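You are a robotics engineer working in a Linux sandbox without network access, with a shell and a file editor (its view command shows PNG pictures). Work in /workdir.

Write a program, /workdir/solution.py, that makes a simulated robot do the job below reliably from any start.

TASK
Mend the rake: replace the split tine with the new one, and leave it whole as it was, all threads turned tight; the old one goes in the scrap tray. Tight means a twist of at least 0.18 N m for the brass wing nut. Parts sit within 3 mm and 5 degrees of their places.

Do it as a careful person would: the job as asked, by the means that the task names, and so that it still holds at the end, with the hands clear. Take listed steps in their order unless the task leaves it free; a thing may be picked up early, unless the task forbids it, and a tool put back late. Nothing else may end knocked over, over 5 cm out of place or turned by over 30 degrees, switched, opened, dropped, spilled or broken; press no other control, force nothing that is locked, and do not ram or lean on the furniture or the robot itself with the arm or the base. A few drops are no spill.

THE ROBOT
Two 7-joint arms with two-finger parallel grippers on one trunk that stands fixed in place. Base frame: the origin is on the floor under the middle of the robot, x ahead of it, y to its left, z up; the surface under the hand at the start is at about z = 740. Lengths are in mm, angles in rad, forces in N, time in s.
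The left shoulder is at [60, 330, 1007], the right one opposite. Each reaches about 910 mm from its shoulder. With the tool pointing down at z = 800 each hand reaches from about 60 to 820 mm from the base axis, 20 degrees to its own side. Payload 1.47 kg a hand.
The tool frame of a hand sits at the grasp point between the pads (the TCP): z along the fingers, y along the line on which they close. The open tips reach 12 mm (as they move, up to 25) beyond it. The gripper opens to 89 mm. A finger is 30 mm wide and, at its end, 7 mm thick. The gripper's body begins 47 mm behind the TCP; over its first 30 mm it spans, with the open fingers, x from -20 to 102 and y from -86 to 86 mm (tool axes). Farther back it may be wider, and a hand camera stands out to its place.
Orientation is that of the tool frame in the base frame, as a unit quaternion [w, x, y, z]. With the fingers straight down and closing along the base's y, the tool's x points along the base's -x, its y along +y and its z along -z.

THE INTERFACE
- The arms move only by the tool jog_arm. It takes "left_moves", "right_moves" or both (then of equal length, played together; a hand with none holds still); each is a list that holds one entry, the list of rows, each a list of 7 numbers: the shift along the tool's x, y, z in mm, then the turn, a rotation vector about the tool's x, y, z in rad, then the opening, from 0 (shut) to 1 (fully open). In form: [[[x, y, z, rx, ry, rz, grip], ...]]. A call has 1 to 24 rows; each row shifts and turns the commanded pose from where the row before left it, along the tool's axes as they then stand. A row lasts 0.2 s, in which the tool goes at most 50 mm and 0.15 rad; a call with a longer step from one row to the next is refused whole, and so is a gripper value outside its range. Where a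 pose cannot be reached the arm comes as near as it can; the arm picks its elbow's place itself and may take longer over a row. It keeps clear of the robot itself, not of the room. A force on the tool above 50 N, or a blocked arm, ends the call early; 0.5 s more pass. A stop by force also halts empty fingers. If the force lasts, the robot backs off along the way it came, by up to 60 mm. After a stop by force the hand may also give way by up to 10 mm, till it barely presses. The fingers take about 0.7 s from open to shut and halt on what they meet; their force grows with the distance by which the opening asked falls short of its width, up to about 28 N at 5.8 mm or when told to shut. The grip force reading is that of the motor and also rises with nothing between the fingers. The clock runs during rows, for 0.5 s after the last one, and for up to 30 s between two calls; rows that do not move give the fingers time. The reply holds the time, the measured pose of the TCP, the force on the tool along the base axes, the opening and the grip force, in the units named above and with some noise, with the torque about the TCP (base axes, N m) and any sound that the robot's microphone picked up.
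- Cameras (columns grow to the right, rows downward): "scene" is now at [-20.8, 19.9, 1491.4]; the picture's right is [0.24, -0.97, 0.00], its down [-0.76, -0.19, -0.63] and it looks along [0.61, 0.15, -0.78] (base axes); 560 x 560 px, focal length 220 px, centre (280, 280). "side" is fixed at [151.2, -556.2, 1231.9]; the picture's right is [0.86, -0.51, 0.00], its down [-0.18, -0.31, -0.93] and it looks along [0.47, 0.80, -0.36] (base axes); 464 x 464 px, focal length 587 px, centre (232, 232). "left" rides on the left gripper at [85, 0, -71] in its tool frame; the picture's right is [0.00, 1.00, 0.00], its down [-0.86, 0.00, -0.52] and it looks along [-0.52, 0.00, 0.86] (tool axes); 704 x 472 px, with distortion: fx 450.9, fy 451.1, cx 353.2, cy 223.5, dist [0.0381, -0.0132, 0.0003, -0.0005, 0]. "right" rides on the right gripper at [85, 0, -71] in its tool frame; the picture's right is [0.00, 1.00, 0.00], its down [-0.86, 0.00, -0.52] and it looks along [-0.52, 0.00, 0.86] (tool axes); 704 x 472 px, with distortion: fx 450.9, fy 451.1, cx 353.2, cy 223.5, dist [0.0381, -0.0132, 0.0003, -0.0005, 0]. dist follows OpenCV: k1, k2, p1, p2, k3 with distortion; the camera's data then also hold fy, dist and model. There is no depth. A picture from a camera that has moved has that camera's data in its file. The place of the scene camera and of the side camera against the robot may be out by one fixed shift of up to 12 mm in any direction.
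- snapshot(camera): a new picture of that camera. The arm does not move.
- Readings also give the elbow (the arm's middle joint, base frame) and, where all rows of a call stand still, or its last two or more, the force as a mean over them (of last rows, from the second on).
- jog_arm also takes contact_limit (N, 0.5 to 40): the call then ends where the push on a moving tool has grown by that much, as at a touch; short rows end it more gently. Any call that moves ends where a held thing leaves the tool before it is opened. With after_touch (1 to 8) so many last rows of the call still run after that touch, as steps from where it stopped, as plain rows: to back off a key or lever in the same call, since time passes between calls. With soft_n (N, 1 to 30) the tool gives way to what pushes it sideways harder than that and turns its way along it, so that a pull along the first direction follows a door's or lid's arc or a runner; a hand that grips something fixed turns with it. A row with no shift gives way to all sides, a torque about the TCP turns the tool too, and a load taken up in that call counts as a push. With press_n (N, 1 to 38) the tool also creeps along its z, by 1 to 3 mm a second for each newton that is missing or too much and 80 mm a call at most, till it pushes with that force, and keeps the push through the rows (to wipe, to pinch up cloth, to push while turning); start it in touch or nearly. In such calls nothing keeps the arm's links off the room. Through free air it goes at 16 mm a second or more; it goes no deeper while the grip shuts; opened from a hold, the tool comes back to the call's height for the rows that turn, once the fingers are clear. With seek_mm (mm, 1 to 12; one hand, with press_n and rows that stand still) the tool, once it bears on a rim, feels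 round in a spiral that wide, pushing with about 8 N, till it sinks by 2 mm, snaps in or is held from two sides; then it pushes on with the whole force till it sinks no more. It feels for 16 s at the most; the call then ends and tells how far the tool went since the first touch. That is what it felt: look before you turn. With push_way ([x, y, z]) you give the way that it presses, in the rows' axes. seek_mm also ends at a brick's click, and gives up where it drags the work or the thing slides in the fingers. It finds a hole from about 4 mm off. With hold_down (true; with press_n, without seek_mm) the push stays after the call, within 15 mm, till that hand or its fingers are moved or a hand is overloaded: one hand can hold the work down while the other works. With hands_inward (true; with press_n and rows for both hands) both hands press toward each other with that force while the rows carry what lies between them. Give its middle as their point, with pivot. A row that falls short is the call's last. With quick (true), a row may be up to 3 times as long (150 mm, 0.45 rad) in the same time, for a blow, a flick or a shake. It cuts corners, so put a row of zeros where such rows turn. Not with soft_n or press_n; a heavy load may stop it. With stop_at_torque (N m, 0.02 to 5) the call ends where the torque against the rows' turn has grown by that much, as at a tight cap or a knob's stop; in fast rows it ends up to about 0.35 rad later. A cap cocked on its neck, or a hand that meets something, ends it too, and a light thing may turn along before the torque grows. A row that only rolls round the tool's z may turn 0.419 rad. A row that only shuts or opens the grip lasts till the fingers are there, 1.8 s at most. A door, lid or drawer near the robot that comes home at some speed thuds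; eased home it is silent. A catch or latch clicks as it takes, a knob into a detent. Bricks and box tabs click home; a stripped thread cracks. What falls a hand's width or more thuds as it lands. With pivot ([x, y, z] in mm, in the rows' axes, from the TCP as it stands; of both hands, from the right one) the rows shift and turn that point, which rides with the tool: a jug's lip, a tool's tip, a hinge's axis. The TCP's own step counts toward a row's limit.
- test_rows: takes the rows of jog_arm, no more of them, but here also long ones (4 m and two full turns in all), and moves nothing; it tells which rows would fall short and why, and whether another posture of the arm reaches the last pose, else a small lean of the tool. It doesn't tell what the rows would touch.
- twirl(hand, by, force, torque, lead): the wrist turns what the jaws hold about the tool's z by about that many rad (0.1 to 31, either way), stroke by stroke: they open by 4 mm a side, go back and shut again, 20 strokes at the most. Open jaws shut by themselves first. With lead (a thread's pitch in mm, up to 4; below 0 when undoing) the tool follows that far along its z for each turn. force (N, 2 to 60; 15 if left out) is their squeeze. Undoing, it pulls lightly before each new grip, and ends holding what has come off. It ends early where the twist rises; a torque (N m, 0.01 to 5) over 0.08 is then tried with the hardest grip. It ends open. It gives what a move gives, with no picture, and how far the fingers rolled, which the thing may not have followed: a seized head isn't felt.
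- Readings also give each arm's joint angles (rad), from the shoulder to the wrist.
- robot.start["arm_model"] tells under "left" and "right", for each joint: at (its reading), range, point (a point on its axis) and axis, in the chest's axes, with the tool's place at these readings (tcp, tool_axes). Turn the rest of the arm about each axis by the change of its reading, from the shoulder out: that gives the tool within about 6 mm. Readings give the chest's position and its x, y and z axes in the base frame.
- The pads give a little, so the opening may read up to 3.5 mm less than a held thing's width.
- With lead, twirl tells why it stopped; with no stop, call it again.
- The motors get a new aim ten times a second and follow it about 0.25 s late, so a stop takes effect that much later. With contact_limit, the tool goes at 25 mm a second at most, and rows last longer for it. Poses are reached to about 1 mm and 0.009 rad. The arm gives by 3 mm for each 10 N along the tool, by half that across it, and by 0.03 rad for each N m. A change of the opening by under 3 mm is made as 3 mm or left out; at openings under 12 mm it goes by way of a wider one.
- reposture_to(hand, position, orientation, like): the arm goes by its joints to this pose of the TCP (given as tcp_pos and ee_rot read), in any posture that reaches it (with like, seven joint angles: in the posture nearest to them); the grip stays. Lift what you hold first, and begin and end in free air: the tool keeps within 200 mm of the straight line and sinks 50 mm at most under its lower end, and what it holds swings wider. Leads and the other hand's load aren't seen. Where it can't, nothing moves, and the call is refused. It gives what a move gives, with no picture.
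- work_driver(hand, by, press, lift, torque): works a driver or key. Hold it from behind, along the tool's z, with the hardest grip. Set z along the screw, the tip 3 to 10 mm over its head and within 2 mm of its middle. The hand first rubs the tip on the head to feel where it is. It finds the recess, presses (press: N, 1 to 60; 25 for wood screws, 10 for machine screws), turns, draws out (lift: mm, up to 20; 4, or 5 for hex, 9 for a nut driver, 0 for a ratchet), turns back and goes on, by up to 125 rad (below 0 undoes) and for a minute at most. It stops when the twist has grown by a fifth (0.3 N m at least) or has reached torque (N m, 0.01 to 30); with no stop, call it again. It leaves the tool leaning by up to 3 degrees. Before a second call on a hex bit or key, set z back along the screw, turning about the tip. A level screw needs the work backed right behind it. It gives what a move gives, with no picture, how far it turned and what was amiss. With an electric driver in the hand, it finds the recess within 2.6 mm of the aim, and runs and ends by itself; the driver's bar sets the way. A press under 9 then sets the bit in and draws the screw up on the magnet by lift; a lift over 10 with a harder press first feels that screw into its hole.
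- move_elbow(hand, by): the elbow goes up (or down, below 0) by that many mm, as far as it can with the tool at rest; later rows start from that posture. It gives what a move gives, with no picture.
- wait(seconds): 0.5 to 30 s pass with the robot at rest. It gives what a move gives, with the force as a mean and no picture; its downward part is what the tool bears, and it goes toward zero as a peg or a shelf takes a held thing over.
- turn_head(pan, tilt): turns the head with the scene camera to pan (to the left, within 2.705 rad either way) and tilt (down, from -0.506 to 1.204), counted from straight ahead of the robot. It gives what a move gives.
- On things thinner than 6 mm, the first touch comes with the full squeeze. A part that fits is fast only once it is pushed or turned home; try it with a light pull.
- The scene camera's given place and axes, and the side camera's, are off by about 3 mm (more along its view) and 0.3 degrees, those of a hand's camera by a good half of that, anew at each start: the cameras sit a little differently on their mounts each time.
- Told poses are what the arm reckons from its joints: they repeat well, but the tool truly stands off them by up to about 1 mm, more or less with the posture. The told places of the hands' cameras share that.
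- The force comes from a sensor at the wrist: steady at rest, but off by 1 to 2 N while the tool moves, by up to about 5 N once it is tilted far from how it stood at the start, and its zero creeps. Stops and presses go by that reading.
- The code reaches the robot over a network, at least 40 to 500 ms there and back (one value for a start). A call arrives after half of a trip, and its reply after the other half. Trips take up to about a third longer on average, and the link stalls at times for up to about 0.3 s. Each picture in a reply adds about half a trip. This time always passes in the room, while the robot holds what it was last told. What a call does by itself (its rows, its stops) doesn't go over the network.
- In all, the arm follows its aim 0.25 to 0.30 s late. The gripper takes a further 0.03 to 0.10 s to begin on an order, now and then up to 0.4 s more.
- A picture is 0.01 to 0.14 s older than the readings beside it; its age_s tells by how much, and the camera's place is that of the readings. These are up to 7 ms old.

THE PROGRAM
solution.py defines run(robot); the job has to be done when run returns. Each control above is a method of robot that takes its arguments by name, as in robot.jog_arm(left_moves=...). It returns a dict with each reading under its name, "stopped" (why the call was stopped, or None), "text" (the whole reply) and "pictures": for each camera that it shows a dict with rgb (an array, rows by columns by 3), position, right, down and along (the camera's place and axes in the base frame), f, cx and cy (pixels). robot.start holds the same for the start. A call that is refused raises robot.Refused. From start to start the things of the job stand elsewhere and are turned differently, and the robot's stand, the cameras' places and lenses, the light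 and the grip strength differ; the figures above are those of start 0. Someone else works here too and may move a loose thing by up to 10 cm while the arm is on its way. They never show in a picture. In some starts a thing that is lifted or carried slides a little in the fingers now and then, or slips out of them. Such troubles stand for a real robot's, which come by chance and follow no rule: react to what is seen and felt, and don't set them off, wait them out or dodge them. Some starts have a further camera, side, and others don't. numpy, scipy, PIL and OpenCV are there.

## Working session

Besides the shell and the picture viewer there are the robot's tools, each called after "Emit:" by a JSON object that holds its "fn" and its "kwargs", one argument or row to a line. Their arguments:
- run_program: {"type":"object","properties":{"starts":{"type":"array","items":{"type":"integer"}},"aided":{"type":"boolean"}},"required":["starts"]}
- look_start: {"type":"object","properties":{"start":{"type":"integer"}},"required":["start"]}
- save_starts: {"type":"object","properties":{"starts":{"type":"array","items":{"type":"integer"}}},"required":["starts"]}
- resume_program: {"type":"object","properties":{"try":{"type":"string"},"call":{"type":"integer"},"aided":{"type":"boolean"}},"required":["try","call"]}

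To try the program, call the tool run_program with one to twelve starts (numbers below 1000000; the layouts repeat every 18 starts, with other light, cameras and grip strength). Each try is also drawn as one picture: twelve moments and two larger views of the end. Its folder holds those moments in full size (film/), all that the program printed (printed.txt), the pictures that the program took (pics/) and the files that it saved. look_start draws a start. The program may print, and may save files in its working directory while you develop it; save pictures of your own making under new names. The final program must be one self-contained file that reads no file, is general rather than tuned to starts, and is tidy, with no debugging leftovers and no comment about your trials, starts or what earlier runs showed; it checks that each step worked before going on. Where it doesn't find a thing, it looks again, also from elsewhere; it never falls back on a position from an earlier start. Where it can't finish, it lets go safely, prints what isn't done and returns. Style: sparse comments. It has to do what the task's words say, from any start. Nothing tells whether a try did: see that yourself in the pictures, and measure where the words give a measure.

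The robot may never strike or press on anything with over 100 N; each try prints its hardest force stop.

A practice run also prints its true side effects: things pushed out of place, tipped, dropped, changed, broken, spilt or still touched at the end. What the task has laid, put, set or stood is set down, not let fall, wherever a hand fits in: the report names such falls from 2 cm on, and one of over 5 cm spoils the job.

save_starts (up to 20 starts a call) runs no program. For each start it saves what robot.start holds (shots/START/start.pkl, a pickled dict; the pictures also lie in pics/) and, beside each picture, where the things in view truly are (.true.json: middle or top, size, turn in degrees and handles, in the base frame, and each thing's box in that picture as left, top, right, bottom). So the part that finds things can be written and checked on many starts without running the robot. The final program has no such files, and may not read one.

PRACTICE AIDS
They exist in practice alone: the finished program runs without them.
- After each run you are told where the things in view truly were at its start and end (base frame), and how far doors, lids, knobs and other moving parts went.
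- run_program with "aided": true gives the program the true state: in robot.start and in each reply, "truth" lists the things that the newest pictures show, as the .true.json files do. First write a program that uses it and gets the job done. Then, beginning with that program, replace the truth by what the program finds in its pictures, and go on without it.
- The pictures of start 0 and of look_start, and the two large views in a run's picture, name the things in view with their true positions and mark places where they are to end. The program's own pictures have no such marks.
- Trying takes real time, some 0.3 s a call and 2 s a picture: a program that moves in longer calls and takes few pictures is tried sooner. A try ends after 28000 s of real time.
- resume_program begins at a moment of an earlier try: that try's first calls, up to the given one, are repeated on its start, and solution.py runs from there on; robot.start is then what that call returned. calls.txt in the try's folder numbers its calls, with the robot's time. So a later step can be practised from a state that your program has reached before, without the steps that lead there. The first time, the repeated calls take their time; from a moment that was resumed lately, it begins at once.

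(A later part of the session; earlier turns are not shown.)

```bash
        self.arms = Arms(robot)
        self.overview = [View(picture) for picture in robot.start['pictures'].values()]
        self.rake, self.yaw = upright(LEVEL), 0.0
        self.studs, self.spots, self.last_seen = {}, {}, {}
        self.tray = self.holder = self.socket = None
        self.on_stud = set(HANDS)

    # ---- the surroundings

    def camera_to(self, side):
        """The yaw that puts a hand's camera toward the left (1) or right (-1) end of the rake."""
        return self.yaw + PI + side * PI / 2

    def set_rake(self, middle, yaw):
        self.yaw = near(yaw - PI / 2, 0, PI)
        self.rake = upright(at(middle, BENCH), self.yaw)

    def on_rake(self, along, height):
        return at(placed(along * Y, self.rake), height)

    def rake_boxes(self):
        sizes = [((-42, -174, 0), (42, 174, 8)), ((-32, -164, 0), (32, 164, 103)), ((-18, -145, 0), (18, 145, 122)),
                 ((-12, -130, 0), (12, 130, 156)), ((0, -22, 0), (250, 22, 146))]
        return [(self.rake, np.array(low, float), np.array(high, float)) for low, high in sizes]

    def obstacles(self, tray=True):
        boxes = self.rake_boxes()
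        if self.holder is not None:
            boxes.append((upright(at(self.holder, BENCH), self.yaw), np.array([-26, -40, 0]), np.array([26, 40, 52])))
        if tray and self.tray:
            boxes.append((upright(*self.tray), np.array([*-TRAY / 2, -25]), np.array([*TRAY / 2, 0])))
        return boxes

    def best_way(self, hand, options, width, boxes):
        """The cheapest of (cost, poses) that the arm reaches and the hand has room for, or None."""
        points, best = hand_points(width), (np.inf, None)
        for cost, poses in sorted(options, key=lambda option: option[0]):
            if cost >= best[0]:
                break
            yaw = yaw_and_lean(poses[0][1])[0]
            swivel = abs(near(yaw - middle_yaw(hand, poses[0][0]), 0))
            if swivel > 2.6 or max(stretch(hand, pose) for pose in [raised(poses[0], 45), *poses]) > MOST_STRETCH:
                continue
            room = min(gap(placed(points, pose), boxes) for pose in poses)
            cost += 2 * max(20 - room, 0) + 30 * max(swivel - 2, 0)
            if room > 2 and cost < best[0]:
                best = cost, poses
        return best[1]

    def look_down(self, hand, point, yaw, height, ahead=0.0):
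        """A picture with the point so far toward the camera's side of the TCP."""
        self.arms.travel({hand: within_reach(hand, (at(point, height) + ahead * heading(yaw), attitude(yaw)))},
                         TINE_HEIGHT if self.arms.held[hand] else SAFE_HEIGHT)
        return self.arms.look(hand)

    def search(self, name, hand, around, spot):
        """Looks from two sides where a thing should be, then over the whole bench."""
        places = [(hand, around, side * SIDE[hand]) for side in (1, -1)]
        grid = [placed(np.array([x, y, 0]), self.rake) for x in (-110, -290, 120) for y in (-330, -110, 110, 330)]
        for point in sorted(grid, key=lambda point: norm((point - around)[:2])):
            looker = HANDS[int(point[1] < 0)]
            places += [(looker, point, side * SIDE[looker]) for side in (1, -1)]
        for looker, point, side in places:
            height = TINE_HEIGHT if self.arms.held[looker] else LOOK_HEIGHT
            found = spot(self.look_down(looker, point, self.camera_to(side), height, -35))
            if found is not None:
                return found
        raise Trouble(f'the {name} is nowhere to be seen')

    def wider_looks(self):
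        """The pictures so far, then more of them with the arms out of the way."""
        yield
        arms = self.arms
        for x, y, pan in ((380, 400, 0.0), (480, 150, 0.4), (300, 200, -0.4)):
            arms.travel({hand: (np.array([x, y * SIDE[hand], 1090.0]), attitude(rad(180 + 135 * SIDE[hand])))
                         for hand in HANDS})
            arms.state.update(arms.robot.turn_head(pan=pan, tilt=0.85))
            self.overview += [arms.look(camera) for camera in ('scene', *HANDS)]
            yield

    def find_rake(self):
        for _ in self.wider_looks():
            strips = [blob for view in self.overview for blob in view.blobs(view.red, KEEPER_TOP - 3, 40)
                      if 170 < blob.length < 290 and blob.width < 60 and 300 < blob.middle[0] < 850]
            if strips:
                strip = min(strips, key=lambda blob: abs(blob.length - KEEPER[0]) + blob.width)
                self.set_rake(strip.middle, strip.yaw)
                if self.find_nuts():
                    return
        raise Trouble('the rake is nowhere to be seen')

    def find_nuts(self):
        arms, nuts = self.arms, {}
        guesses = {hand: self.on_rake(STUD_SPAN * SIDE[hand], KEEPER_TOP) for hand in HANDS}
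        for side in (1, -1):
            for hand in HANDS:
                arms.jaws(hand, 70)
            arms.travel({hand: within_reach(hand, (guesses[hand] + 115 * UP, attitude(self.camera_to(side))))
                         for hand in HANDS})
            for hand in set(HANDS) - set(nuts):
                view = arms.look(hand)
                blobs = [blob for blob in view.blobs(view.brass, KEEPER_TOP + 10, 150) if 14 < blob.length < 60]
                for blob in sorted(blobs, key=lambda blob: norm((blob.middle - guesses[hand])[:2]))[:3]:
                    seen = see_nut(view, at(blob.middle, KEEPER_TOP), 14)
                    if seen and norm(seen[0] - guesses[hand]) < 90:
                        nuts[hand] = seen[0]
                        break
            if len(nuts) == 2 and abs(norm(nuts['left'] - nuts['right']) - 2 * STUD_SPAN) < 12:
                self.set_studs(nuts)
                return True
        return False

    def set_studs(self, places):
        self.studs.update({hand: at(point, STUD_TOP) for hand, point in places.items()})
        self.set_rake(np.mean(list(self.studs.values()), 0), bearing(self.studs['left'] - self.studs['right']))

    def choose_spots(self):
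        """Bare bench in front of the rake for the keeper and the two nuts."""
        wishes = {'keeper': (np.array([-165, 0, 0]), (45, 150))}
        wishes.update({hand: (np.array([-150, 215 * SIDE[hand], 0]), (45, 45)) for hand in HANDS})
        shifts = sorted((np.array([x, y, 0]) for x in range(-120, 41, 10) for y in range(-100, 101, 10)), key=norm)
        for _ in self.wider_looks():
            benches = [cv2.morphologyEx(view.bench.astype(np.float32), cv2.MORPH_CLOSE, np.ones((5, 5)))
                       for view in self.overview]
            taken = self.obstacles()
            for name, (wish, (across, along)) in wishes.items():
                patch = np.mgrid[-across:across + 1:10, -along:along + 1:10, :1].reshape(3, -1).T
                for shift in shifts:
                    pose = compose(self.rake, upright(wish + shift))
                    points = placed(patch, pose)
                    pixels = [view.project(points) for view in self.overview]
                    bare = np.any([view.inside(seen) & (view.sample(bench, seen) > 0.5)
                                   for view, bench, seen in zip(self.overview, benches, pixels)], 0)
                    if bare.all() and gap(points, taken) > 10:
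                        self.spots[name] = self.last_seen[name] = pose[0]
                        taken.append((pose, patch.min(0), patch.max(0)))
                        break
            if len(self.spots) == len(wishes):
                return
        raise Trouble('there is no room to lay the parts down')

    def set_down(self, hand, pose, opening):
        """Lowers what the hand holds until the bench takes it, at about this tool pose, and lets go."""
        arms = self.arms
        arms.travel({hand: raised(pose, 40)})
        arms.go(hand, raised(pose, 20))
        arms.feel(hand, raised(pose, -8), step=3)
        arms.open(hand, opening)
        arms.rise(hand, 40, 20)

    # ---- nuts on their studs

    def sight_nuts(self, hands, stations):
        """Looks at the nuts on the studs from each (side, shift): rays to their hubs, and the yaw of their wings."""
        arms, sights, wings = self.arms, {hand: [] for hand in hands}, {}
        for side, ahead in stations:
            yaw = self.camera_to(side)
            for hand in hands:
                arms.jaws(hand, NUT_OPENING)
            arms.travel({hand: (at(self.studs[hand], SAFE_HEIGHT) + ahead * heading(yaw), attitude(yaw))
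                         for hand in hands})
            for hand in hands:
                view = arms.look(hand)
                seen = see_nut(view, at(self.studs[hand], KEEPER_TOP + 2), 10)
                if seen is None:
                    raise Again(f'the {hand} nut is not to be seen on its stud')
                sights[hand].append((view, seen[0] + HUB_HEIGHT * UP))
                wings[hand] = seen[1]
        return sights, wings

    def calibrate(self):
        """Seen from both sides and steeply, a seated nut gives away how each camera sits on its hand."""
        sights, _ = self.sight_nuts(HANDS, [(1, 50), (1, 0), (-1, 0)])
        for hand in HANDS:
            place, error = triangulate(sights[hand], KEEPER_TOP + HUB_HEIGHT)
            if norm(error) > 9:
                raise Again('the pictures of a nut disagree')
            self.arms.mount_error[hand] = self.arms.mount_error[hand] + error
            self.set_studs({hand: place})

    def measure_nuts(self, hands, last_side):
        sights, wings = self.sight_nuts(hands, [(-last_side, 0), (last_side, 0)])
        bases = {hand: triangulate(sights[hand])[0] - HUB_HEIGHT * UP for hand in hands}
        self.set_studs(bases)
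        return {hand: (bases[hand], wings[hand]) for hand in hands}

    def straddle_nuts(self, nuts, way):
        """Sets the open fingers beside the hubs, with room to turn that way (1 undoes)."""
        goals = {hand: (at(base, max(base[2], KEEPER_TOP) + NUT_GRIP), attitude(near(wings, PI - 0.35 * way, PI)))
                 for hand, (base, wings) in nuts.items()}
        self.arms.travel({hand: raised(goal, 25) for hand, goal in goals.items()})
        self.arms.run_through({hand: [goal] for hand, goal in goals.items()}, 10)
        self.arms.settle(goals)

    def stroke(self, hands, way, step=0.4, **options):
        """Turns the nuts to the end of the wrist's stroke, after a new grip where it is there already."""
        arms, rows, end = self.arms, {}, self.camera_to(way)
        for hand in hands:
            rows[hand], angle = [], end - arms.yaw(hand)
            if way * angle < 0.1:
                rows[hand] += arms.jaws(hand, NUT_OPENING) + arms.roll(hand, -way * PI) + arms.still(hand)
                angle += way * PI
            rise = max(angle / (2 * PI), KEEPER_TOP + NUT_GRIP - 0.5 - arms.pose(hand)[0][2])
            rows[hand] += arms.jaws(hand, 0) + [arms.row(hand, -rise * UP)] + arms.roll(hand, angle, step)
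            rows[hand] += arms.still(hand)
        through = arms.play(rows, **options)
        if through and not all(13.5 < arms.width(hand) < 24 for hand in hands):
            raise Again('a nut is not between the fingers')
        return through

    def remove_nuts(self):
        arms = self.arms
        self.on_stud = {hand for hand in self.on_stud if self.still_on_stud(hand)}
        hands = sorted(self.on_stud)
        if not hands:
            return
        nuts = self.measure_nuts(hands, -1)
        self.straddle_nuts(nuts, 1)
        thread = max(KEEPER_TOP + NUT_FREE - base[2] for base, _ in nuts.values())
        for _ in range(int(np.clip(2 * thread + 1.9, 2, 14))):
            if not self.stroke(hands, 1):
                raise Again('a nut would not turn')
        for hand in hands:
            arms.open(hand, NUT_OPENING)
        for hand in hands:
            arms.play({hand: arms.still(hand, 3)})
            unloaded = arms.force(hand)[2]
            arms.grip(hand, 13.5, 24)
            lowest = arms.pose(hand)
            arms.go(hand, raised(lowest, 4), step=2)
            arms.play({hand: arms.still(hand, 3)})
            if arms.force(hand)[2] < unloaded - 1.0:
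                arms.go(hand, lowest, step=2)
                arms.open(hand, NUT_OPENING)
                raise Again(f'the {hand} nut still holds')
            self.doubtful.add(hand)
            arms.rise(hand, 12, 4)
            self.set_down(hand, (self.spots[hand] + NUT_GRIP * UP, attitude(self.camera_to(1))), NUT_OPENING)
            self.on_stud.remove(hand)
            self.doubtful.remove(hand)

    def still_on_stud(self, hand):
        if hand not in self.doubtful:
            return True
        self.doubtful.remove(hand)
        self.arms.jaws(hand, NUT_OPENING)
        view = self.look_down(hand, self.studs[hand], self.camera_to(SIDE[hand]), SAFE_HEIGHT, 25)
        return see_nut(view, at(self.studs[hand], KEEPER_TOP + NUT_FREE), 8) is not None

    def loose_nut(self, view, around):
        blobs = [blob for blob in view.blobs(view.brass & ~view.covered(self.rake_boxes()), BENCH + 10, 60)
                 if 14 < blob.length < 55 and blob.width > 9 and local(blob.middle, self.rake)[0] < 200]
        for blob in sorted(blobs, key=lambda blob: norm((blob.middle - around)[:2])):
            seen = see_nut(view, at(blob.middle, BENCH), 14)
            if seen:
                return seen
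        return None

    def fetch_nut(self, hand):
        """Picks up a loose nut by its hub; returns its pose in the hand."""
        arms, around = self.arms, self.last_seen[hand]
        arms.jaws(hand, NUT_OPENING)
        base, wings = self.search('nut', hand, around, lambda view: self.loose_nut(view, around))
        self.last_seen[hand] = base
        for _ in range(2):
            options = [(abs(pitch), [(base + 2 * UP + 15 * abs(np.sin(rad(pitch))) * UP
                                      - 25 * pitched(yaw, rad(pitch))[:, 2], pitched(yaw, rad(pitch)))])
                       for yaw in (wings, wings + PI) for pitch in (0, 10, -10, 20, -20)]
            way = self.best_way(hand, options, 34, self.obstacles())
            if way is None:
                raise Trouble('there is no room for the hand around a nut')
            arms.jaws(hand, 34)
            arms.travel({hand: (way[0][0] + 40 * UP - 25 * way[0][1][:, 0] * [1, 1, 0], way[0][1])})
            seen = see_nut(arms.look(hand), base, 8)
            if seen is None:
                raise Again('the nut is no longer where it was')
            moved = norm(seen[0] - base) + 10 * abs(near(seen[1] - wings, 0, PI))
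            goal = way[0][0] + seen[0] - base, way[0][1]
            base, wings = seen
            if moved < 4:
                break
        arms.go(hand, raised(goal, 30), raised(goal, 1), step=15)
        arms.settle({hand: goal})
        arms.grip(hand, 13.5, 19)
        tool = arms.pose(hand)
        return compose(inverse(tool), upright(base, near(wings, arms.yaw(hand), PI)))

    def seat_nut(self, hand):
        """Fetches a nut, sets it on the hand's stud and starts its thread."""
        arms, yaw = self.arms, self.camera_to(1)
        if hand in self.doubtful and self.still_on_stud(hand):
            self.on_stud.add(hand)
            return
        grasp = self.fetch_nut(hand)
        self.doubtful.add(hand)
        for nudge in (0, 0, 1.2, -1.2, 0):
            def tool_at(point):
                rotation = pitched(yaw, np.arctan2(grasp[1][0, 2], -grasp[1][2, 2]))
                return point - rotation @ grasp[0], rotation

            arms.travel({hand: tool_at(self.studs[hand] + 10 * UP + 25 * heading(yaw))})
            view = arms.look(hand)
            seen, found = fit_held(view, nut_outline, arms.pose(hand), grasp, rad([0, -12, 12, -24, 24]))
            if found > 0.4:
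                grasp = seen if norm(rotvec(seen[1] @ grasp[1].T)) > rad(4) else (seen[0], grasp[1])
            stud = see_stud(view, self.studs[hand], STUD_TOP - KEEPER_TOP)
            if stud is not None:
                self.set_studs({hand: stud})
            goal = tool_at(self.studs[hand] + nudge * heading(yaw))
            arms.go(hand, raised(goal, 10), raised(goal, 4), step=15)
            arms.settle({hand: raised(goal, 4)})
            arms.feel(hand, raised(arms.pose(hand), -16))
            if placed(grasp[0], arms.pose(hand))[2] < STUD_TOP - 3.5:
                break
            arms.rise(hand, 12, 6)
        else:
            raise Trouble(f'the {hand} nut will not go onto its stud')
        if norm(yaw_and_lean(arms.pose(hand)[1])[1]) < rad(2):
            self.stroke([hand], -1, 0.25, stop_at_torque=0.12)
        arms.open(hand, NUT_OPENING)
        arms.rise(hand, 28, 14)
        self.doubtful.remove(hand)
        self.on_stud.add(hand)

    def mean_twist(self, hand):
        readings = []
        for _ in range(3):
            self.arms.play({hand: self.arms.still(hand)})
            readings.append(self.arms.twist(hand))
        return np.mean(readings)

    def tighten(self, hand):
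        """Turns a seated nut on in small steps until it is tight; tells whether it got there."""
        arms = self.arms
        for _ in range(40):
            twist = arms.twist(hand)
            if twist > TIGHT - 0.02:
                twist = self.mean_twist(hand)
                if twist > TIGHT:
                    arms.open(hand, NUT_OPENING)
                    print(f'The {hand} nut is tight at {twist:.2f} N m.')
                    return True
            if arms.yaw(hand) < self.camera_to(-1) - 0.3:
                arms.play({hand: arms.jaws(hand, NUT_OPENING) + arms.roll(hand, PI) + arms.still(hand) + arms.jaws(hand, 0)})
            angle = np.clip(rad(100 * (TIGHT - twist)), rad(2.5), rad(10))
            arms.play({hand: arms.roll(hand, -angle) + arms.still(hand)})
        return False

    def screw_nuts(self):
        arms = self.arms
        for hand in sorted(set(HANDS) - self.on_stud):
            self.seat_nut(hand)
        hands = sorted(set(HANDS) - self.tight)
        nuts = self.measure_nuts(hands, 1)
        self.straddle_nuts(nuts, -1)
        left = {hand: np.clip(nuts[hand][0][2] - KEEPER_TOP, 0, NUT_FREE) for hand in hands}
        while hands:
            through = self.stroke(hands, -1, 0.4 if min(left[hand] for hand in hands) > 1.3 else 0.2, stop_at_torque=0.12)
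            for hand in list(hands):
                left[hand] -= 0.5 if through else 0.1
                if arms.opening[hand] == 0 and arms.twist(hand) > 0.085 and self.mean_twist(hand) > 0.085:
                    if left[hand] > 2.5:
                        self.stroke([hand], 1)
                        raise Again(f'the {hand} nut binds before it is down')
                    if self.tighten(hand):
                        hands.remove(hand)
                        self.tight.add(hand)
                elif left[hand] < -2.5:
                    raise Again(f'the {hand} nut does not draw down')
        for hand, (base, _) in self.measure_nuts(HANDS, 1).items():
            if base[2] > KEEPER_TOP + 2.5:
                raise Trouble(f'the {hand} nut is tight but does not sit on the keeper')

    # ---- the keeper

    def keeper_hand(self):
        return HANDS[int(self.rake[0][1] < 0)]

    def take_keeper(self, hand, middle, yaw, boxes):
        """Grips the level keeper off its middle, so that the camera sees one hole; returns its pose in the hand."""
        arms = self.arms
        for _ in range(3):
            options = []
            for way in (yaw, yaw + PI):
                for roll in (0, 8, -8, 16, -16):
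                    rotation = pitched(way + PI, 0, rad(roll))
                    tips = middle + KEEPER_GRIP[0] * heading(way) + (20 * abs(np.sin(rad(roll))) - 11) * UP
                    outward = abs(near(way + PI - self.camera_to(SIDE[hand]), 0))
                    options.append((abs(roll) + 3 * outward, [(tips - 25 * rotation[:, 2], rotation)]))
            way = self.best_way(hand, options, 36, boxes)
            if way is None:
                raise Trouble('there is no room for the hand around the keeper')
            arms.jaws(hand, 36)
            arms.travel({hand: raised(way[0], 45)})
            seen = see_keeper(arms.look(hand), middle, yaw)
            if seen is None:
                raise Again('the keeper is no longer where it was')
            goal = compose(upright(*seen), compose(inverse(upright(middle, yaw)), way[0]))
            moved = norm(goal[0] - way[0][0])
            middle, yaw = seen
            if moved < 5:
                break
        arms.go(hand, raised(goal, 28), raised(goal, 1), step=15)
        arms.settle({hand: goal})
        arms.grip(hand, 19.5, 24)
        inside = local(middle, arms.pose(hand))
        return inside * [1, 0, 1], np.diag([1.0, -1.0, -1.0])

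    def loose_keeper(self, view):
        for blob in view.blobs(view.red & ~view.covered(self.rake_boxes()), BENCH + 8, 300):
            if blob.length > 110 and blob.width < 50 and local(blob.middle, self.rake)[0] < 200:
                spare = max(KEEPER[0] - blob.length, 0) / 2
                for shift in (0, spare, -spare):
                    seen = see_keeper(view, at(blob.middle, BENCH + KEEPER[2]) + shift * heading(blob.yaw), blob.yaw)
                    if seen:
                        return seen
        return None

    def keeper_on_rake(self, hand):
        """Place and yaw of the keeper if it lies seated over this hand's stud."""
        self.arms.jaws(hand, 36)
        view = self.look_down(hand, self.studs[hand], self.camera_to(SIDE[hand]), SAFE_HEIGHT, 45)
        seen = see_keeper(view, self.on_rake(0, KEEPER_TOP), self.yaw + PI / 2)
        return seen if seen and norm(seen[0] - self.on_rake(0, KEEPER_TOP)) < 5 else None

    def remove_keeper(self):
        arms, hand = self.arms, self.keeper_hand()
        seen = self.keeper_on_rake(hand)
        if seen is None:
            self.search('keeper', hand, self.spots['keeper'], self.loose_keeper)
            return
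        grasp = self.take_keeper(hand, *seen, self.rake_boxes()[:2])
        arms.rise(hand, 30, 4)
        target = upright(self.spots['keeper'] + KEEPER[2] * UP, self.camera_to(SIDE[hand]) + PI)
        self.set_down(hand, compose(target, inverse(grasp)), 36)
        if see_keeper(arms.look(hand), target[0], self.yaw + PI / 2) is None:
            raise Again('the keeper does not lie where it was put')

    def align_keeper(self, hand, grasp):
        """Brings both holes over their studs, each end judged by the nearer camera; returns the pose in the hand."""
        arms, watcher = self.arms, other(hand)
        yaw, height = self.camera_to(SIDE[hand]) + PI, STUD_TOP + KEEPER[2] + 12
        aside = upright(self.on_rake(0, height) - 25 * self.rake[1][:, 0], yaw)
        arms.travel({hand: compose(aside, inverse(grasp))})
        arms.jaws(watcher, FULL_OPENING)
        arms.travel({watcher: (at(self.studs[watcher], height + 40), attitude(self.camera_to(SIDE[watcher]))),
                     hand: arms.pose(hand)}, height + 50)
        for step in range(5):
            views, tool = {side: arms.look(side) for side in HANDS}, arms.pose(hand)
            if step == 0:
                for side in HANDS:
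                    stud = see_stud(views[side], self.studs[side], STUD_TOP - BEAM_TOP, 4)
                    if stud is not None:
                        self.set_studs({side: stud})
            seen, found = fit_held(views[hand], lambda eye: keeper_outline(eye, 0), tool, grasp,
                                   rad([0, -3, 3, -6, 6, -10, 10]), 8)
            if found > 0.45:
                grasp = seen
            far, found = fit_held(views[watcher], lambda eye: keeper_outline(eye, 50), tool,
                                  compose(grasp, upright(LEVEL, PI)), reach=5)
            holes = [placed(way * STUD_SPAN * X, compose(tool, grasp)) for way in (1, -1)]
            misses = [self.studs[hand] - holes[0], self.studs[watcher] - holes[1]]
            if found > 0.45:
                misses[1] = self.studs[watcher] - placed(STUD_SPAN * X, compose(tool, far))
            if max(norm(misses[0][:2]), abs(misses[1] @ self.rake[1][:, 0])) < 0.35 and abs(holes[0][2] - holes[1][2]) < 5:
                break
            yaw = bearing(self.studs[hand] - holes[1] - misses[1])
            goal = compose(upright(at(self.studs[hand], height - 5) - STUD_SPAN * heading(yaw), yaw), inverse(grasp))
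            arms.go(hand, goal, step=10)
            arms.settle({hand: goal})
        return grasp

    def refit_keeper(self):
        arms, hand = self.arms, self.keeper_hand()
        if 'keeper' not in self.doubtful or not self.keeper_on_rake(hand):
            arms.jaws(hand, 60)
            seen = self.search('keeper', hand, self.last_seen['keeper'], self.loose_keeper)
            self.last_seen['keeper'] = seen[0]
            grasp = self.take_keeper(hand, *seen, self.obstacles())
            self.doubtful.add('keeper')
            for _ in range(4):
                grasp = self.align_keeper(hand, grasp)
                for limit in (4, 9):
                    high = placed(grasp[0], arms.pose(hand))[2] - KEEPER_TOP
                    arms.feel(hand, raised(arms.pose(hand), -high - 3), limit=limit)
                    high = placed(grasp[0], arms.pose(hand))[2] - KEEPER_TOP
                    if not 2 < high < 20:
                        break
                if high < 4:
                    break
                arms.rise(hand, 36 - high, 6)
            else:
                raise Trouble('the keeper will not go onto the studs')
            arms.open(hand, 36)
            arms.rise(hand, 40, 15)
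        if not self.keeper_on_rake(hand):
            raise Again('the keeper does not sit on the rake')

    # ---- the tines

    def head_places(self):
        return [self.on_rake(TINE_PITCH * (index - TINES // 2), HEAD_TOP) for index in range(TINES)]

    def find_split_tine(self):
        """The one grey head in the row of pale ones."""
        hand = 'left'
        self.arms.jaws(hand, FULL_OPENING)
        for side in (-1, 1):
            rotation = pitched(self.camera_to(side), rad(-30))
            self.arms.travel({hand: within_reach(hand, (self.on_rake(0, HEAD_TOP + 245) - rotation @ [85, 0, -71], rotation))})
            view = self.arms.look(hand)
            pale = [view.share(view.yellow, ring(4, 0)[:, 0] + top) > 0.5 for top in self.head_places()]
            if pale.count(False) == 1:
                self.socket = TINE_PITCH * (pale.index(False) - TINES // 2)
                return
        raise Trouble('the split tine cannot be told from the sound ones')

    def find_tray(self, hand='left'):
        around = self.tray[0] if self.tray else self.on_rake(300, BENCH)
        self.tray = self.search('tray', hand, around, lambda view: spot_tray(view, view.covered(self.rake_boxes())))

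    def draw_tine(self, hand, top, yaw, pitch, behind, depth):
        """Pulls a standing tine straight up by its head; returns its pose in the hand, or None if it isn't there."""
        arms = self.arms
        arms.jaws(hand, 32)
        arms.travel({hand: raised(tine_grip(top, yaw, pitch, behind), 50)})
        top = see_head(arms.look(hand), top, 5)
        if top is None:
            return None
        goal = tine_grip(top, yaw, pitch, behind)
        arms.go(hand, raised(goal, 20), raised(goal, 2), step=15)
        arms.settle({hand: goal}, 0.5)
        arms.grip(hand, 14, 17.5)
        grasp = compose(inverse(arms.pose(hand)), upright(top, yaw))
        arms.rise(hand, 12, 4)
        arms.rise(hand, depth + 8, 12)
        return grasp[0] * [1, 0, 1], grasp[1]

    def held_tine(self, hand, view, grasp):
        """The tine's pose in the hand, where it has moved since it was gripped."""
        seen, found = fit_held(view, tine_outline, self.arms.pose(hand), grasp, rad(np.arange(-32, 33, 4)), 3)
        tips = [placed(-TINE_LENGTH * UP, pose) for pose in (grasp, seen)]
        if found < 0.45 or norm(tips[0] - tips[1]) < 3:
            return grasp
        return seen[0] * [1, 0, 1], turn(rotvec(seen[1] @ grasp[1].T) * Y) @ grasp[1]

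    def tray_ways(self, grasp):
        """Ways to stand the tine's tip in the tray and lower its head, while it swings between the pads."""
        middle, tray_yaw = self.tray
        hinge, length = placed(-5 * UP, grasp), TINE_LENGTH - 5
        swing = np.arctan2(grasp[1][0, 2], -grasp[1][2, 2])
        first = np.clip(rad(50) - swing, rad(-20), rad(22))
        for yaw in (tray_yaw, tray_yaw + PI):
            tip = at(middle, TRAY_FLOOR + 2) + 55 * heading(yaw)
            for roll in (0, 8, -8, 16, -16, 24, -24, 32, -32):
                for start, last in ((first, 0), (first, -15), (first - rad(15), -15)):
                    poses = []
                    for pitch, slope in np.linspace((start, swing + start), (rad(last), rad(84)), 4):
                        rotation = pitched(yaw, pitch, rad(roll))
                        poses.append((tip - length * pitched(yaw, slope, rad(roll))[:, 2] - rotation @ hinge, rotation))
                    yield abs(roll) + abs(last) / 2 + 40 * (first - start), poses

    def lay_in_tray(self, hand, grasp):
        arms = self.arms
        for _ in range(5):
            way = self.best_way(hand, self.tray_ways(grasp), 26, self.obstacles(tray=False))
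            if way is None:
                raise Trouble('the tray is out of reach')
            view = self.look_down(hand, self.tray[0], yaw_and_lean(way[0][1])[0], BENCH + 220, -15)
            before, self.tray = self.tray, spot_tray(view, view.covered(self.rake_boxes())) or self.tray
            grasp = self.held_tine(hand, view, grasp)
            if self.tray is before:
                self.find_tray(hand)
            elif norm(self.tray[0] - before[0]) < 15:
                break
        way = self.best_way(hand, self.tray_ways(grasp), 26, self.obstacles(tray=False)) or way
        arms.go(hand, within_reach(hand, raised(way[0], 100)), raised(way[0], 35), raised(way[0], 12))
        arms.feel(hand, *way, limit=7, step=4)
        arms.open(hand, 26)
        arms.rise(hand, 40, 15)
        view = self.look_down(hand, self.tray[0], arms.yaw(hand), BENCH + 200, -15)
        if not self.tine_in_tray(view):
            raise Again('the split tine is not in the tray')

    def tine_in_tray(self, view):
        self.tray = spot_tray(view, view.covered(self.rake_boxes())) or self.tray
        floor = (upright(at(self.tray[0], TRAY_FLOOR + 4), self.tray[1]), np.array([-62, -47, 0]), np.array([62, 47, 0]))
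        inside = view.covered([floor])
        if not inside.any():
            return False
        shaded = inside & (view.light < 0.6 * np.median(view.light[inside]))
        return any(blob.length > 50 and blob.width > 9 for blob in view.blobs(shaded, TRAY_FLOOR + 6, 100))

    def scrap_split_tine(self):
        hand = 'left'
        if self.tray is None:
            self.find_tray()
        grasp = self.draw_tine(hand, self.on_rake(self.socket, HEAD_TOP), self.camera_to(-1), rad(30), 6, 86)
        if grasp is None:
            raise Trouble('the split tine is gone')
        self.lay_in_tray(hand, grasp)

    def spare_in_holder(self, view):
        for blob in view.blobs(view.yellow & ~view.covered(self.rake_boxes()), SPARE_TOP, 150):
            if 12 < blob.width < 24 and blob.length < 90 and local(blob.middle, self.rake)[0] < 150:
                outward = unit(at(blob.middle - view.eye, 0))
                end = blob.points[(blob.points @ outward).argmax()]
                top = see_head(view, end - HEAD_RADIUS * outward, 6)
                if top is not None and view.share(view.grey | view.dark, ring(15, -58)[:, 0] + top) > 0.6:
                    return top
        return None

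    def find_spare(self):
        self.arms.jaws('right', 60)
        self.holder = self.search('new tine', 'right', self.on_rake(-250, BENCH), self.spare_in_holder)

    def new_tine_seated(self, hand):
        top = self.on_rake(self.socket, HEAD_TOP)
        self.arms.jaws(hand, 32)
        self.arms.travel({hand: raised(tine_grip(top, self.camera_to(1), rad(20), 9), 60)})
        view = self.arms.look(hand)
        return see_head(view, top, 2.5) is not None and view.share(view.yellow & (view.light > 0.8), ring(3, 0)[:, 0] + top) > 0.8

    def fit_new_tine(self):
        arms, hand, yaw = self.arms, 'right', self.camera_to(1)
        if 'tine' in self.doubtful and self.new_tine_seated(hand):
            return
        if self.holder is None:
            self.find_spare()
        grasp = self.draw_tine(hand, self.holder, yaw, rad(20), 9, 42)
        if grasp is None:
            raise Trouble('the new tine is gone')
        self.doubtful.add('tine')
        for _ in range(4):
            top = self.on_rake(self.socket, HEAD_TOP)
            arms.travel({hand: compose(upright(top + 122 * UP, yaw), inverse(grasp))}, TINE_HEIGHT)
            view = arms.look(hand)
            grasp = self.held_tine(hand, view, grasp)
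            beside = self.on_rake(self.socket + TINE_PITCH, HEAD_TOP)
            seen = see_head(view, beside, 2.5)
            if seen is not None:
                top = top + 0.7 * (seen - beside)
            goal = compose(upright(top, yaw), inverse(grasp))
            arms.go(hand, raised(goal, 115), raised(goal, 100), step=10)
            arms.settle({hand: raised(goal, 98)}, 0.5)
            for limit in (4, 8):
                arms.feel(hand, raised(goal, -3), limit=limit, step=5)
                high = arms.pose(hand)[0][2] - goal[0][2]
                if not 3 < high < 78:
                    break
            if high < 18:
                break
            arms.rise(hand, 105 - high, 12)
        else:
            raise Trouble('the new tine will not go into its hole')
        arms.open(hand, 32)
        arms.rise(hand, 30, 10)
        if not self.new_tine_seated(hand):
            raise Again('the new tine does not sit in its hole')

    # ---- all of it

    def clear_hands(self):
        """Sets down whatever is held and brings the open hands up."""
        arms = self.arms
        for hand in HANDS:
            try:
                if arms.held[hand]:
                    arms.travel({hand: (at(self.spots[hand], TINE_HEIGHT), attitude(self.camera_to(1)))}, TINE_HEIGHT)
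                    arms.feel(hand, raised(arms.pose(hand), BENCH + 20 - TINE_HEIGHT), step=5)
                if arms.opening[hand] == 0:
                    arms.open(hand, min(arms.width(hand) + 16, FULL_OPENING))
                here = arms.pose(hand)
                arms.go(hand, within_reach(hand, (at(here[0], max(here[0][2], SAFE_HEIGHT)), here[1])), step=20)
            except Again as reason:
                print(f'While clearing the {hand} hand: {reason}.')

    def work(self):
        self.doubtful, self.tight = set(), set()
        steps = [('find the rake', self.find_rake), ('check the cameras', self.calibrate),
                 ('find room for the parts', self.choose_spots), ('take the nuts off', self.remove_nuts),
                 ('take the keeper off', self.remove_keeper), ('find the split tine', self.find_split_tine),
                 ('put the split tine in the tray', self.scrap_split_tine), ('fit the new tine', self.fit_new_tine),
                 ('put the keeper back', self.refit_keeper), ('screw the nuts tight', self.screw_nuts)]
        while steps:
            try:
                self.attempt(steps[0][1])
            except (Trouble, self.arms.robot.Refused) as reason:
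                print(f'Stopped: {reason}. Not done: {"; ".join(name for name, _ in steps)}.')
                break
            steps.pop(0)
        else:
            print('The rake is mended.')
        self.clear_hands()
        self.arms.travel({hand: self.arms.rest_pose(hand) for hand in HANDS})

    def attempt(self, step):
        for _ in range(6):
            try:
                return step()
            except Again as reason:
                print(f'Trying again: {reason}.')
                self.clear_hands()
        raise Trouble('a step failed again and again')


def run(robot):
    Job(robot).work()
E
cat > dev/wrap.py <<'E'


# ======== development wrapper (not part of the final program)
import pickle as _pickle, sys as _sys, time as _time, traceback as _tb, builtins as _bi
np.set_printoptions(precision=2, suppress=True, linewidth=250)
_LOG = open('log.txt', 'w')
def log(*a): _bi.print(*a, file=_LOG, flush=True)
def print(*a): _bi.print(*a); log('PRINT', *a)
def _where():
    f, names = _sys._getframe(2), []
    while f:
        if f.f_code.co_name not in ('play', 'run_through', 'attempt', 'work', 'run', '_run', 'call', 'look', '<dictcomp>', '<module>', '_wrapped') and f.f_globals is globals(): names.append(f.f_code.co_name)
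        f = f.f_back
    return names[::-1]
class _Spy:
    def __init__(s, r): s.r = r; s.start = r.start; s.Refused = r.Refused; s.n = 0; s.last = dict(r.start)
    def __getattr__(s, name):
        def call(**kw):
            where = _where(); s.n += 1
            rep = getattr(s.r, name)(**kw)
            if name == 'snapshot':
                cam = kw['camera']; st = {k: v for k, v in s.last.items() if k not in ('pictures', 'arm_model')}
                if 'truth' in rep: st['truth'] = rep['truth']
                job = _JOB[0]
                _pickle.dump({'pic': rep['pictures'][cam], 'rep': st, 'err': job.arms.mount_error.get(cam, LEVEL), 'rake': job.rake, 'studs': dict(job.studs)}, open(f"{s.n:03d}_{'-'.join(where[-2:])}_{cam}.pkl", 'wb'))
                log(s.n, 'snap', cam, '.'.join(where)); return rep
            s.last.update(rep)
            for h in HANDS:
                if h + '_moves' in kw or kw.get('hand') == h:
                    q = s.last[h + '_ee_rot']; y, l = yaw_and_lean(Rotation.from_quat([*q[1:], q[0]]).as_matrix())
                    log(f"{s.n} {'.'.join(where[-3:])} t={rep.get('time')} {h[0]} p={s.last[h+'_tcp_pos']} y={np.degrees(y)%360:.1f} l={np.degrees(l[:2]).round(1)} F={s.last[h+'_contact_force']} T={s.last[h+'_torque'][2]} w={s.last[h+'_grip_width']}")
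            extra = [l for l in rep.get('text', '').split('\n') if l and not l.startswith(('time', 'left_', 'right_', 'chest', 'head', 'left joints', 'right joints'))]
            if extra: log('    >>', ' | '.join(extra))
            return rep
        return call
def _fmt(v):
    if isinstance(v, (tuple, list)):
        if len(v) == 2 and isinstance(v[1], np.ndarray) and v[1].shape == (3, 3): return f'<{v[0]} z={v[1][:, 2].round(3).tolist()} x={v[1][:, 0].round(3).tolist()}>'
        return '(' + ', '.join(map(_fmt, v)) + ')'
    if isinstance(v, dict): return '{' + ', '.join(f'{k}: {_fmt(x)}' for k, x in v.items()) + '}'
    return f'{v:.3f}' if isinstance(v, float) else str(v)
def _trace(owner, name):
    f = owner[name] if isinstance(owner, dict) else getattr(owner, name)
    def _wrapped(*a, **k):
        r = f(*a, **k); log('      ', name, '->', _fmt(r)); return r
    if isinstance(owner, dict): owner[name] = _wrapped
    else: setattr(owner, name, _wrapped)
for _n in ('see_nut', 'see_stud', 'see_head', 'see_keeper', 'spot_tray', 'fit_held', 'triangulate'): _trace(globals(), _n)
for _n in ('held_tine', 'tine_in_tray', 'new_tine_seated', 'take_keeper', 'draw_tine', 'fetch_nut', 'mean_twist'):
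    if hasattr(Job, _n): _trace(Job, _n)
_JOB = [None]
def run(robot):
    spy = _Spy(robot); _JOB[0] = job = Job(spy)
    try: _main(job)
    except Exception:
        log(_tb.format_exc()); _bi.print(_tb.format_exc()[-900:])
    _bi.print('time', spy.last['time'], 'calls', spy.n)
def _main(job): job.work()
E
cat > build.sh <<'E'
#!/bin/bash
# build.sh [dev [extra.py]]
cd /workdir; cat src/*.py > solution.py
if [ "$1" = dev ]; then cat dev/wrap.py $2 >> solution.py; fi
python3 -m py_compile solution.py && python3 -m pyflakes solution.py 2>/dev/null; wc -l solution.py
E
chmod +x build.sh; ./build.sh dev; python3 dev/mont.py /tmp/m.png 4 0.6 runs/006_start*/*trayafter*
```

```text
1405 solution.py
```

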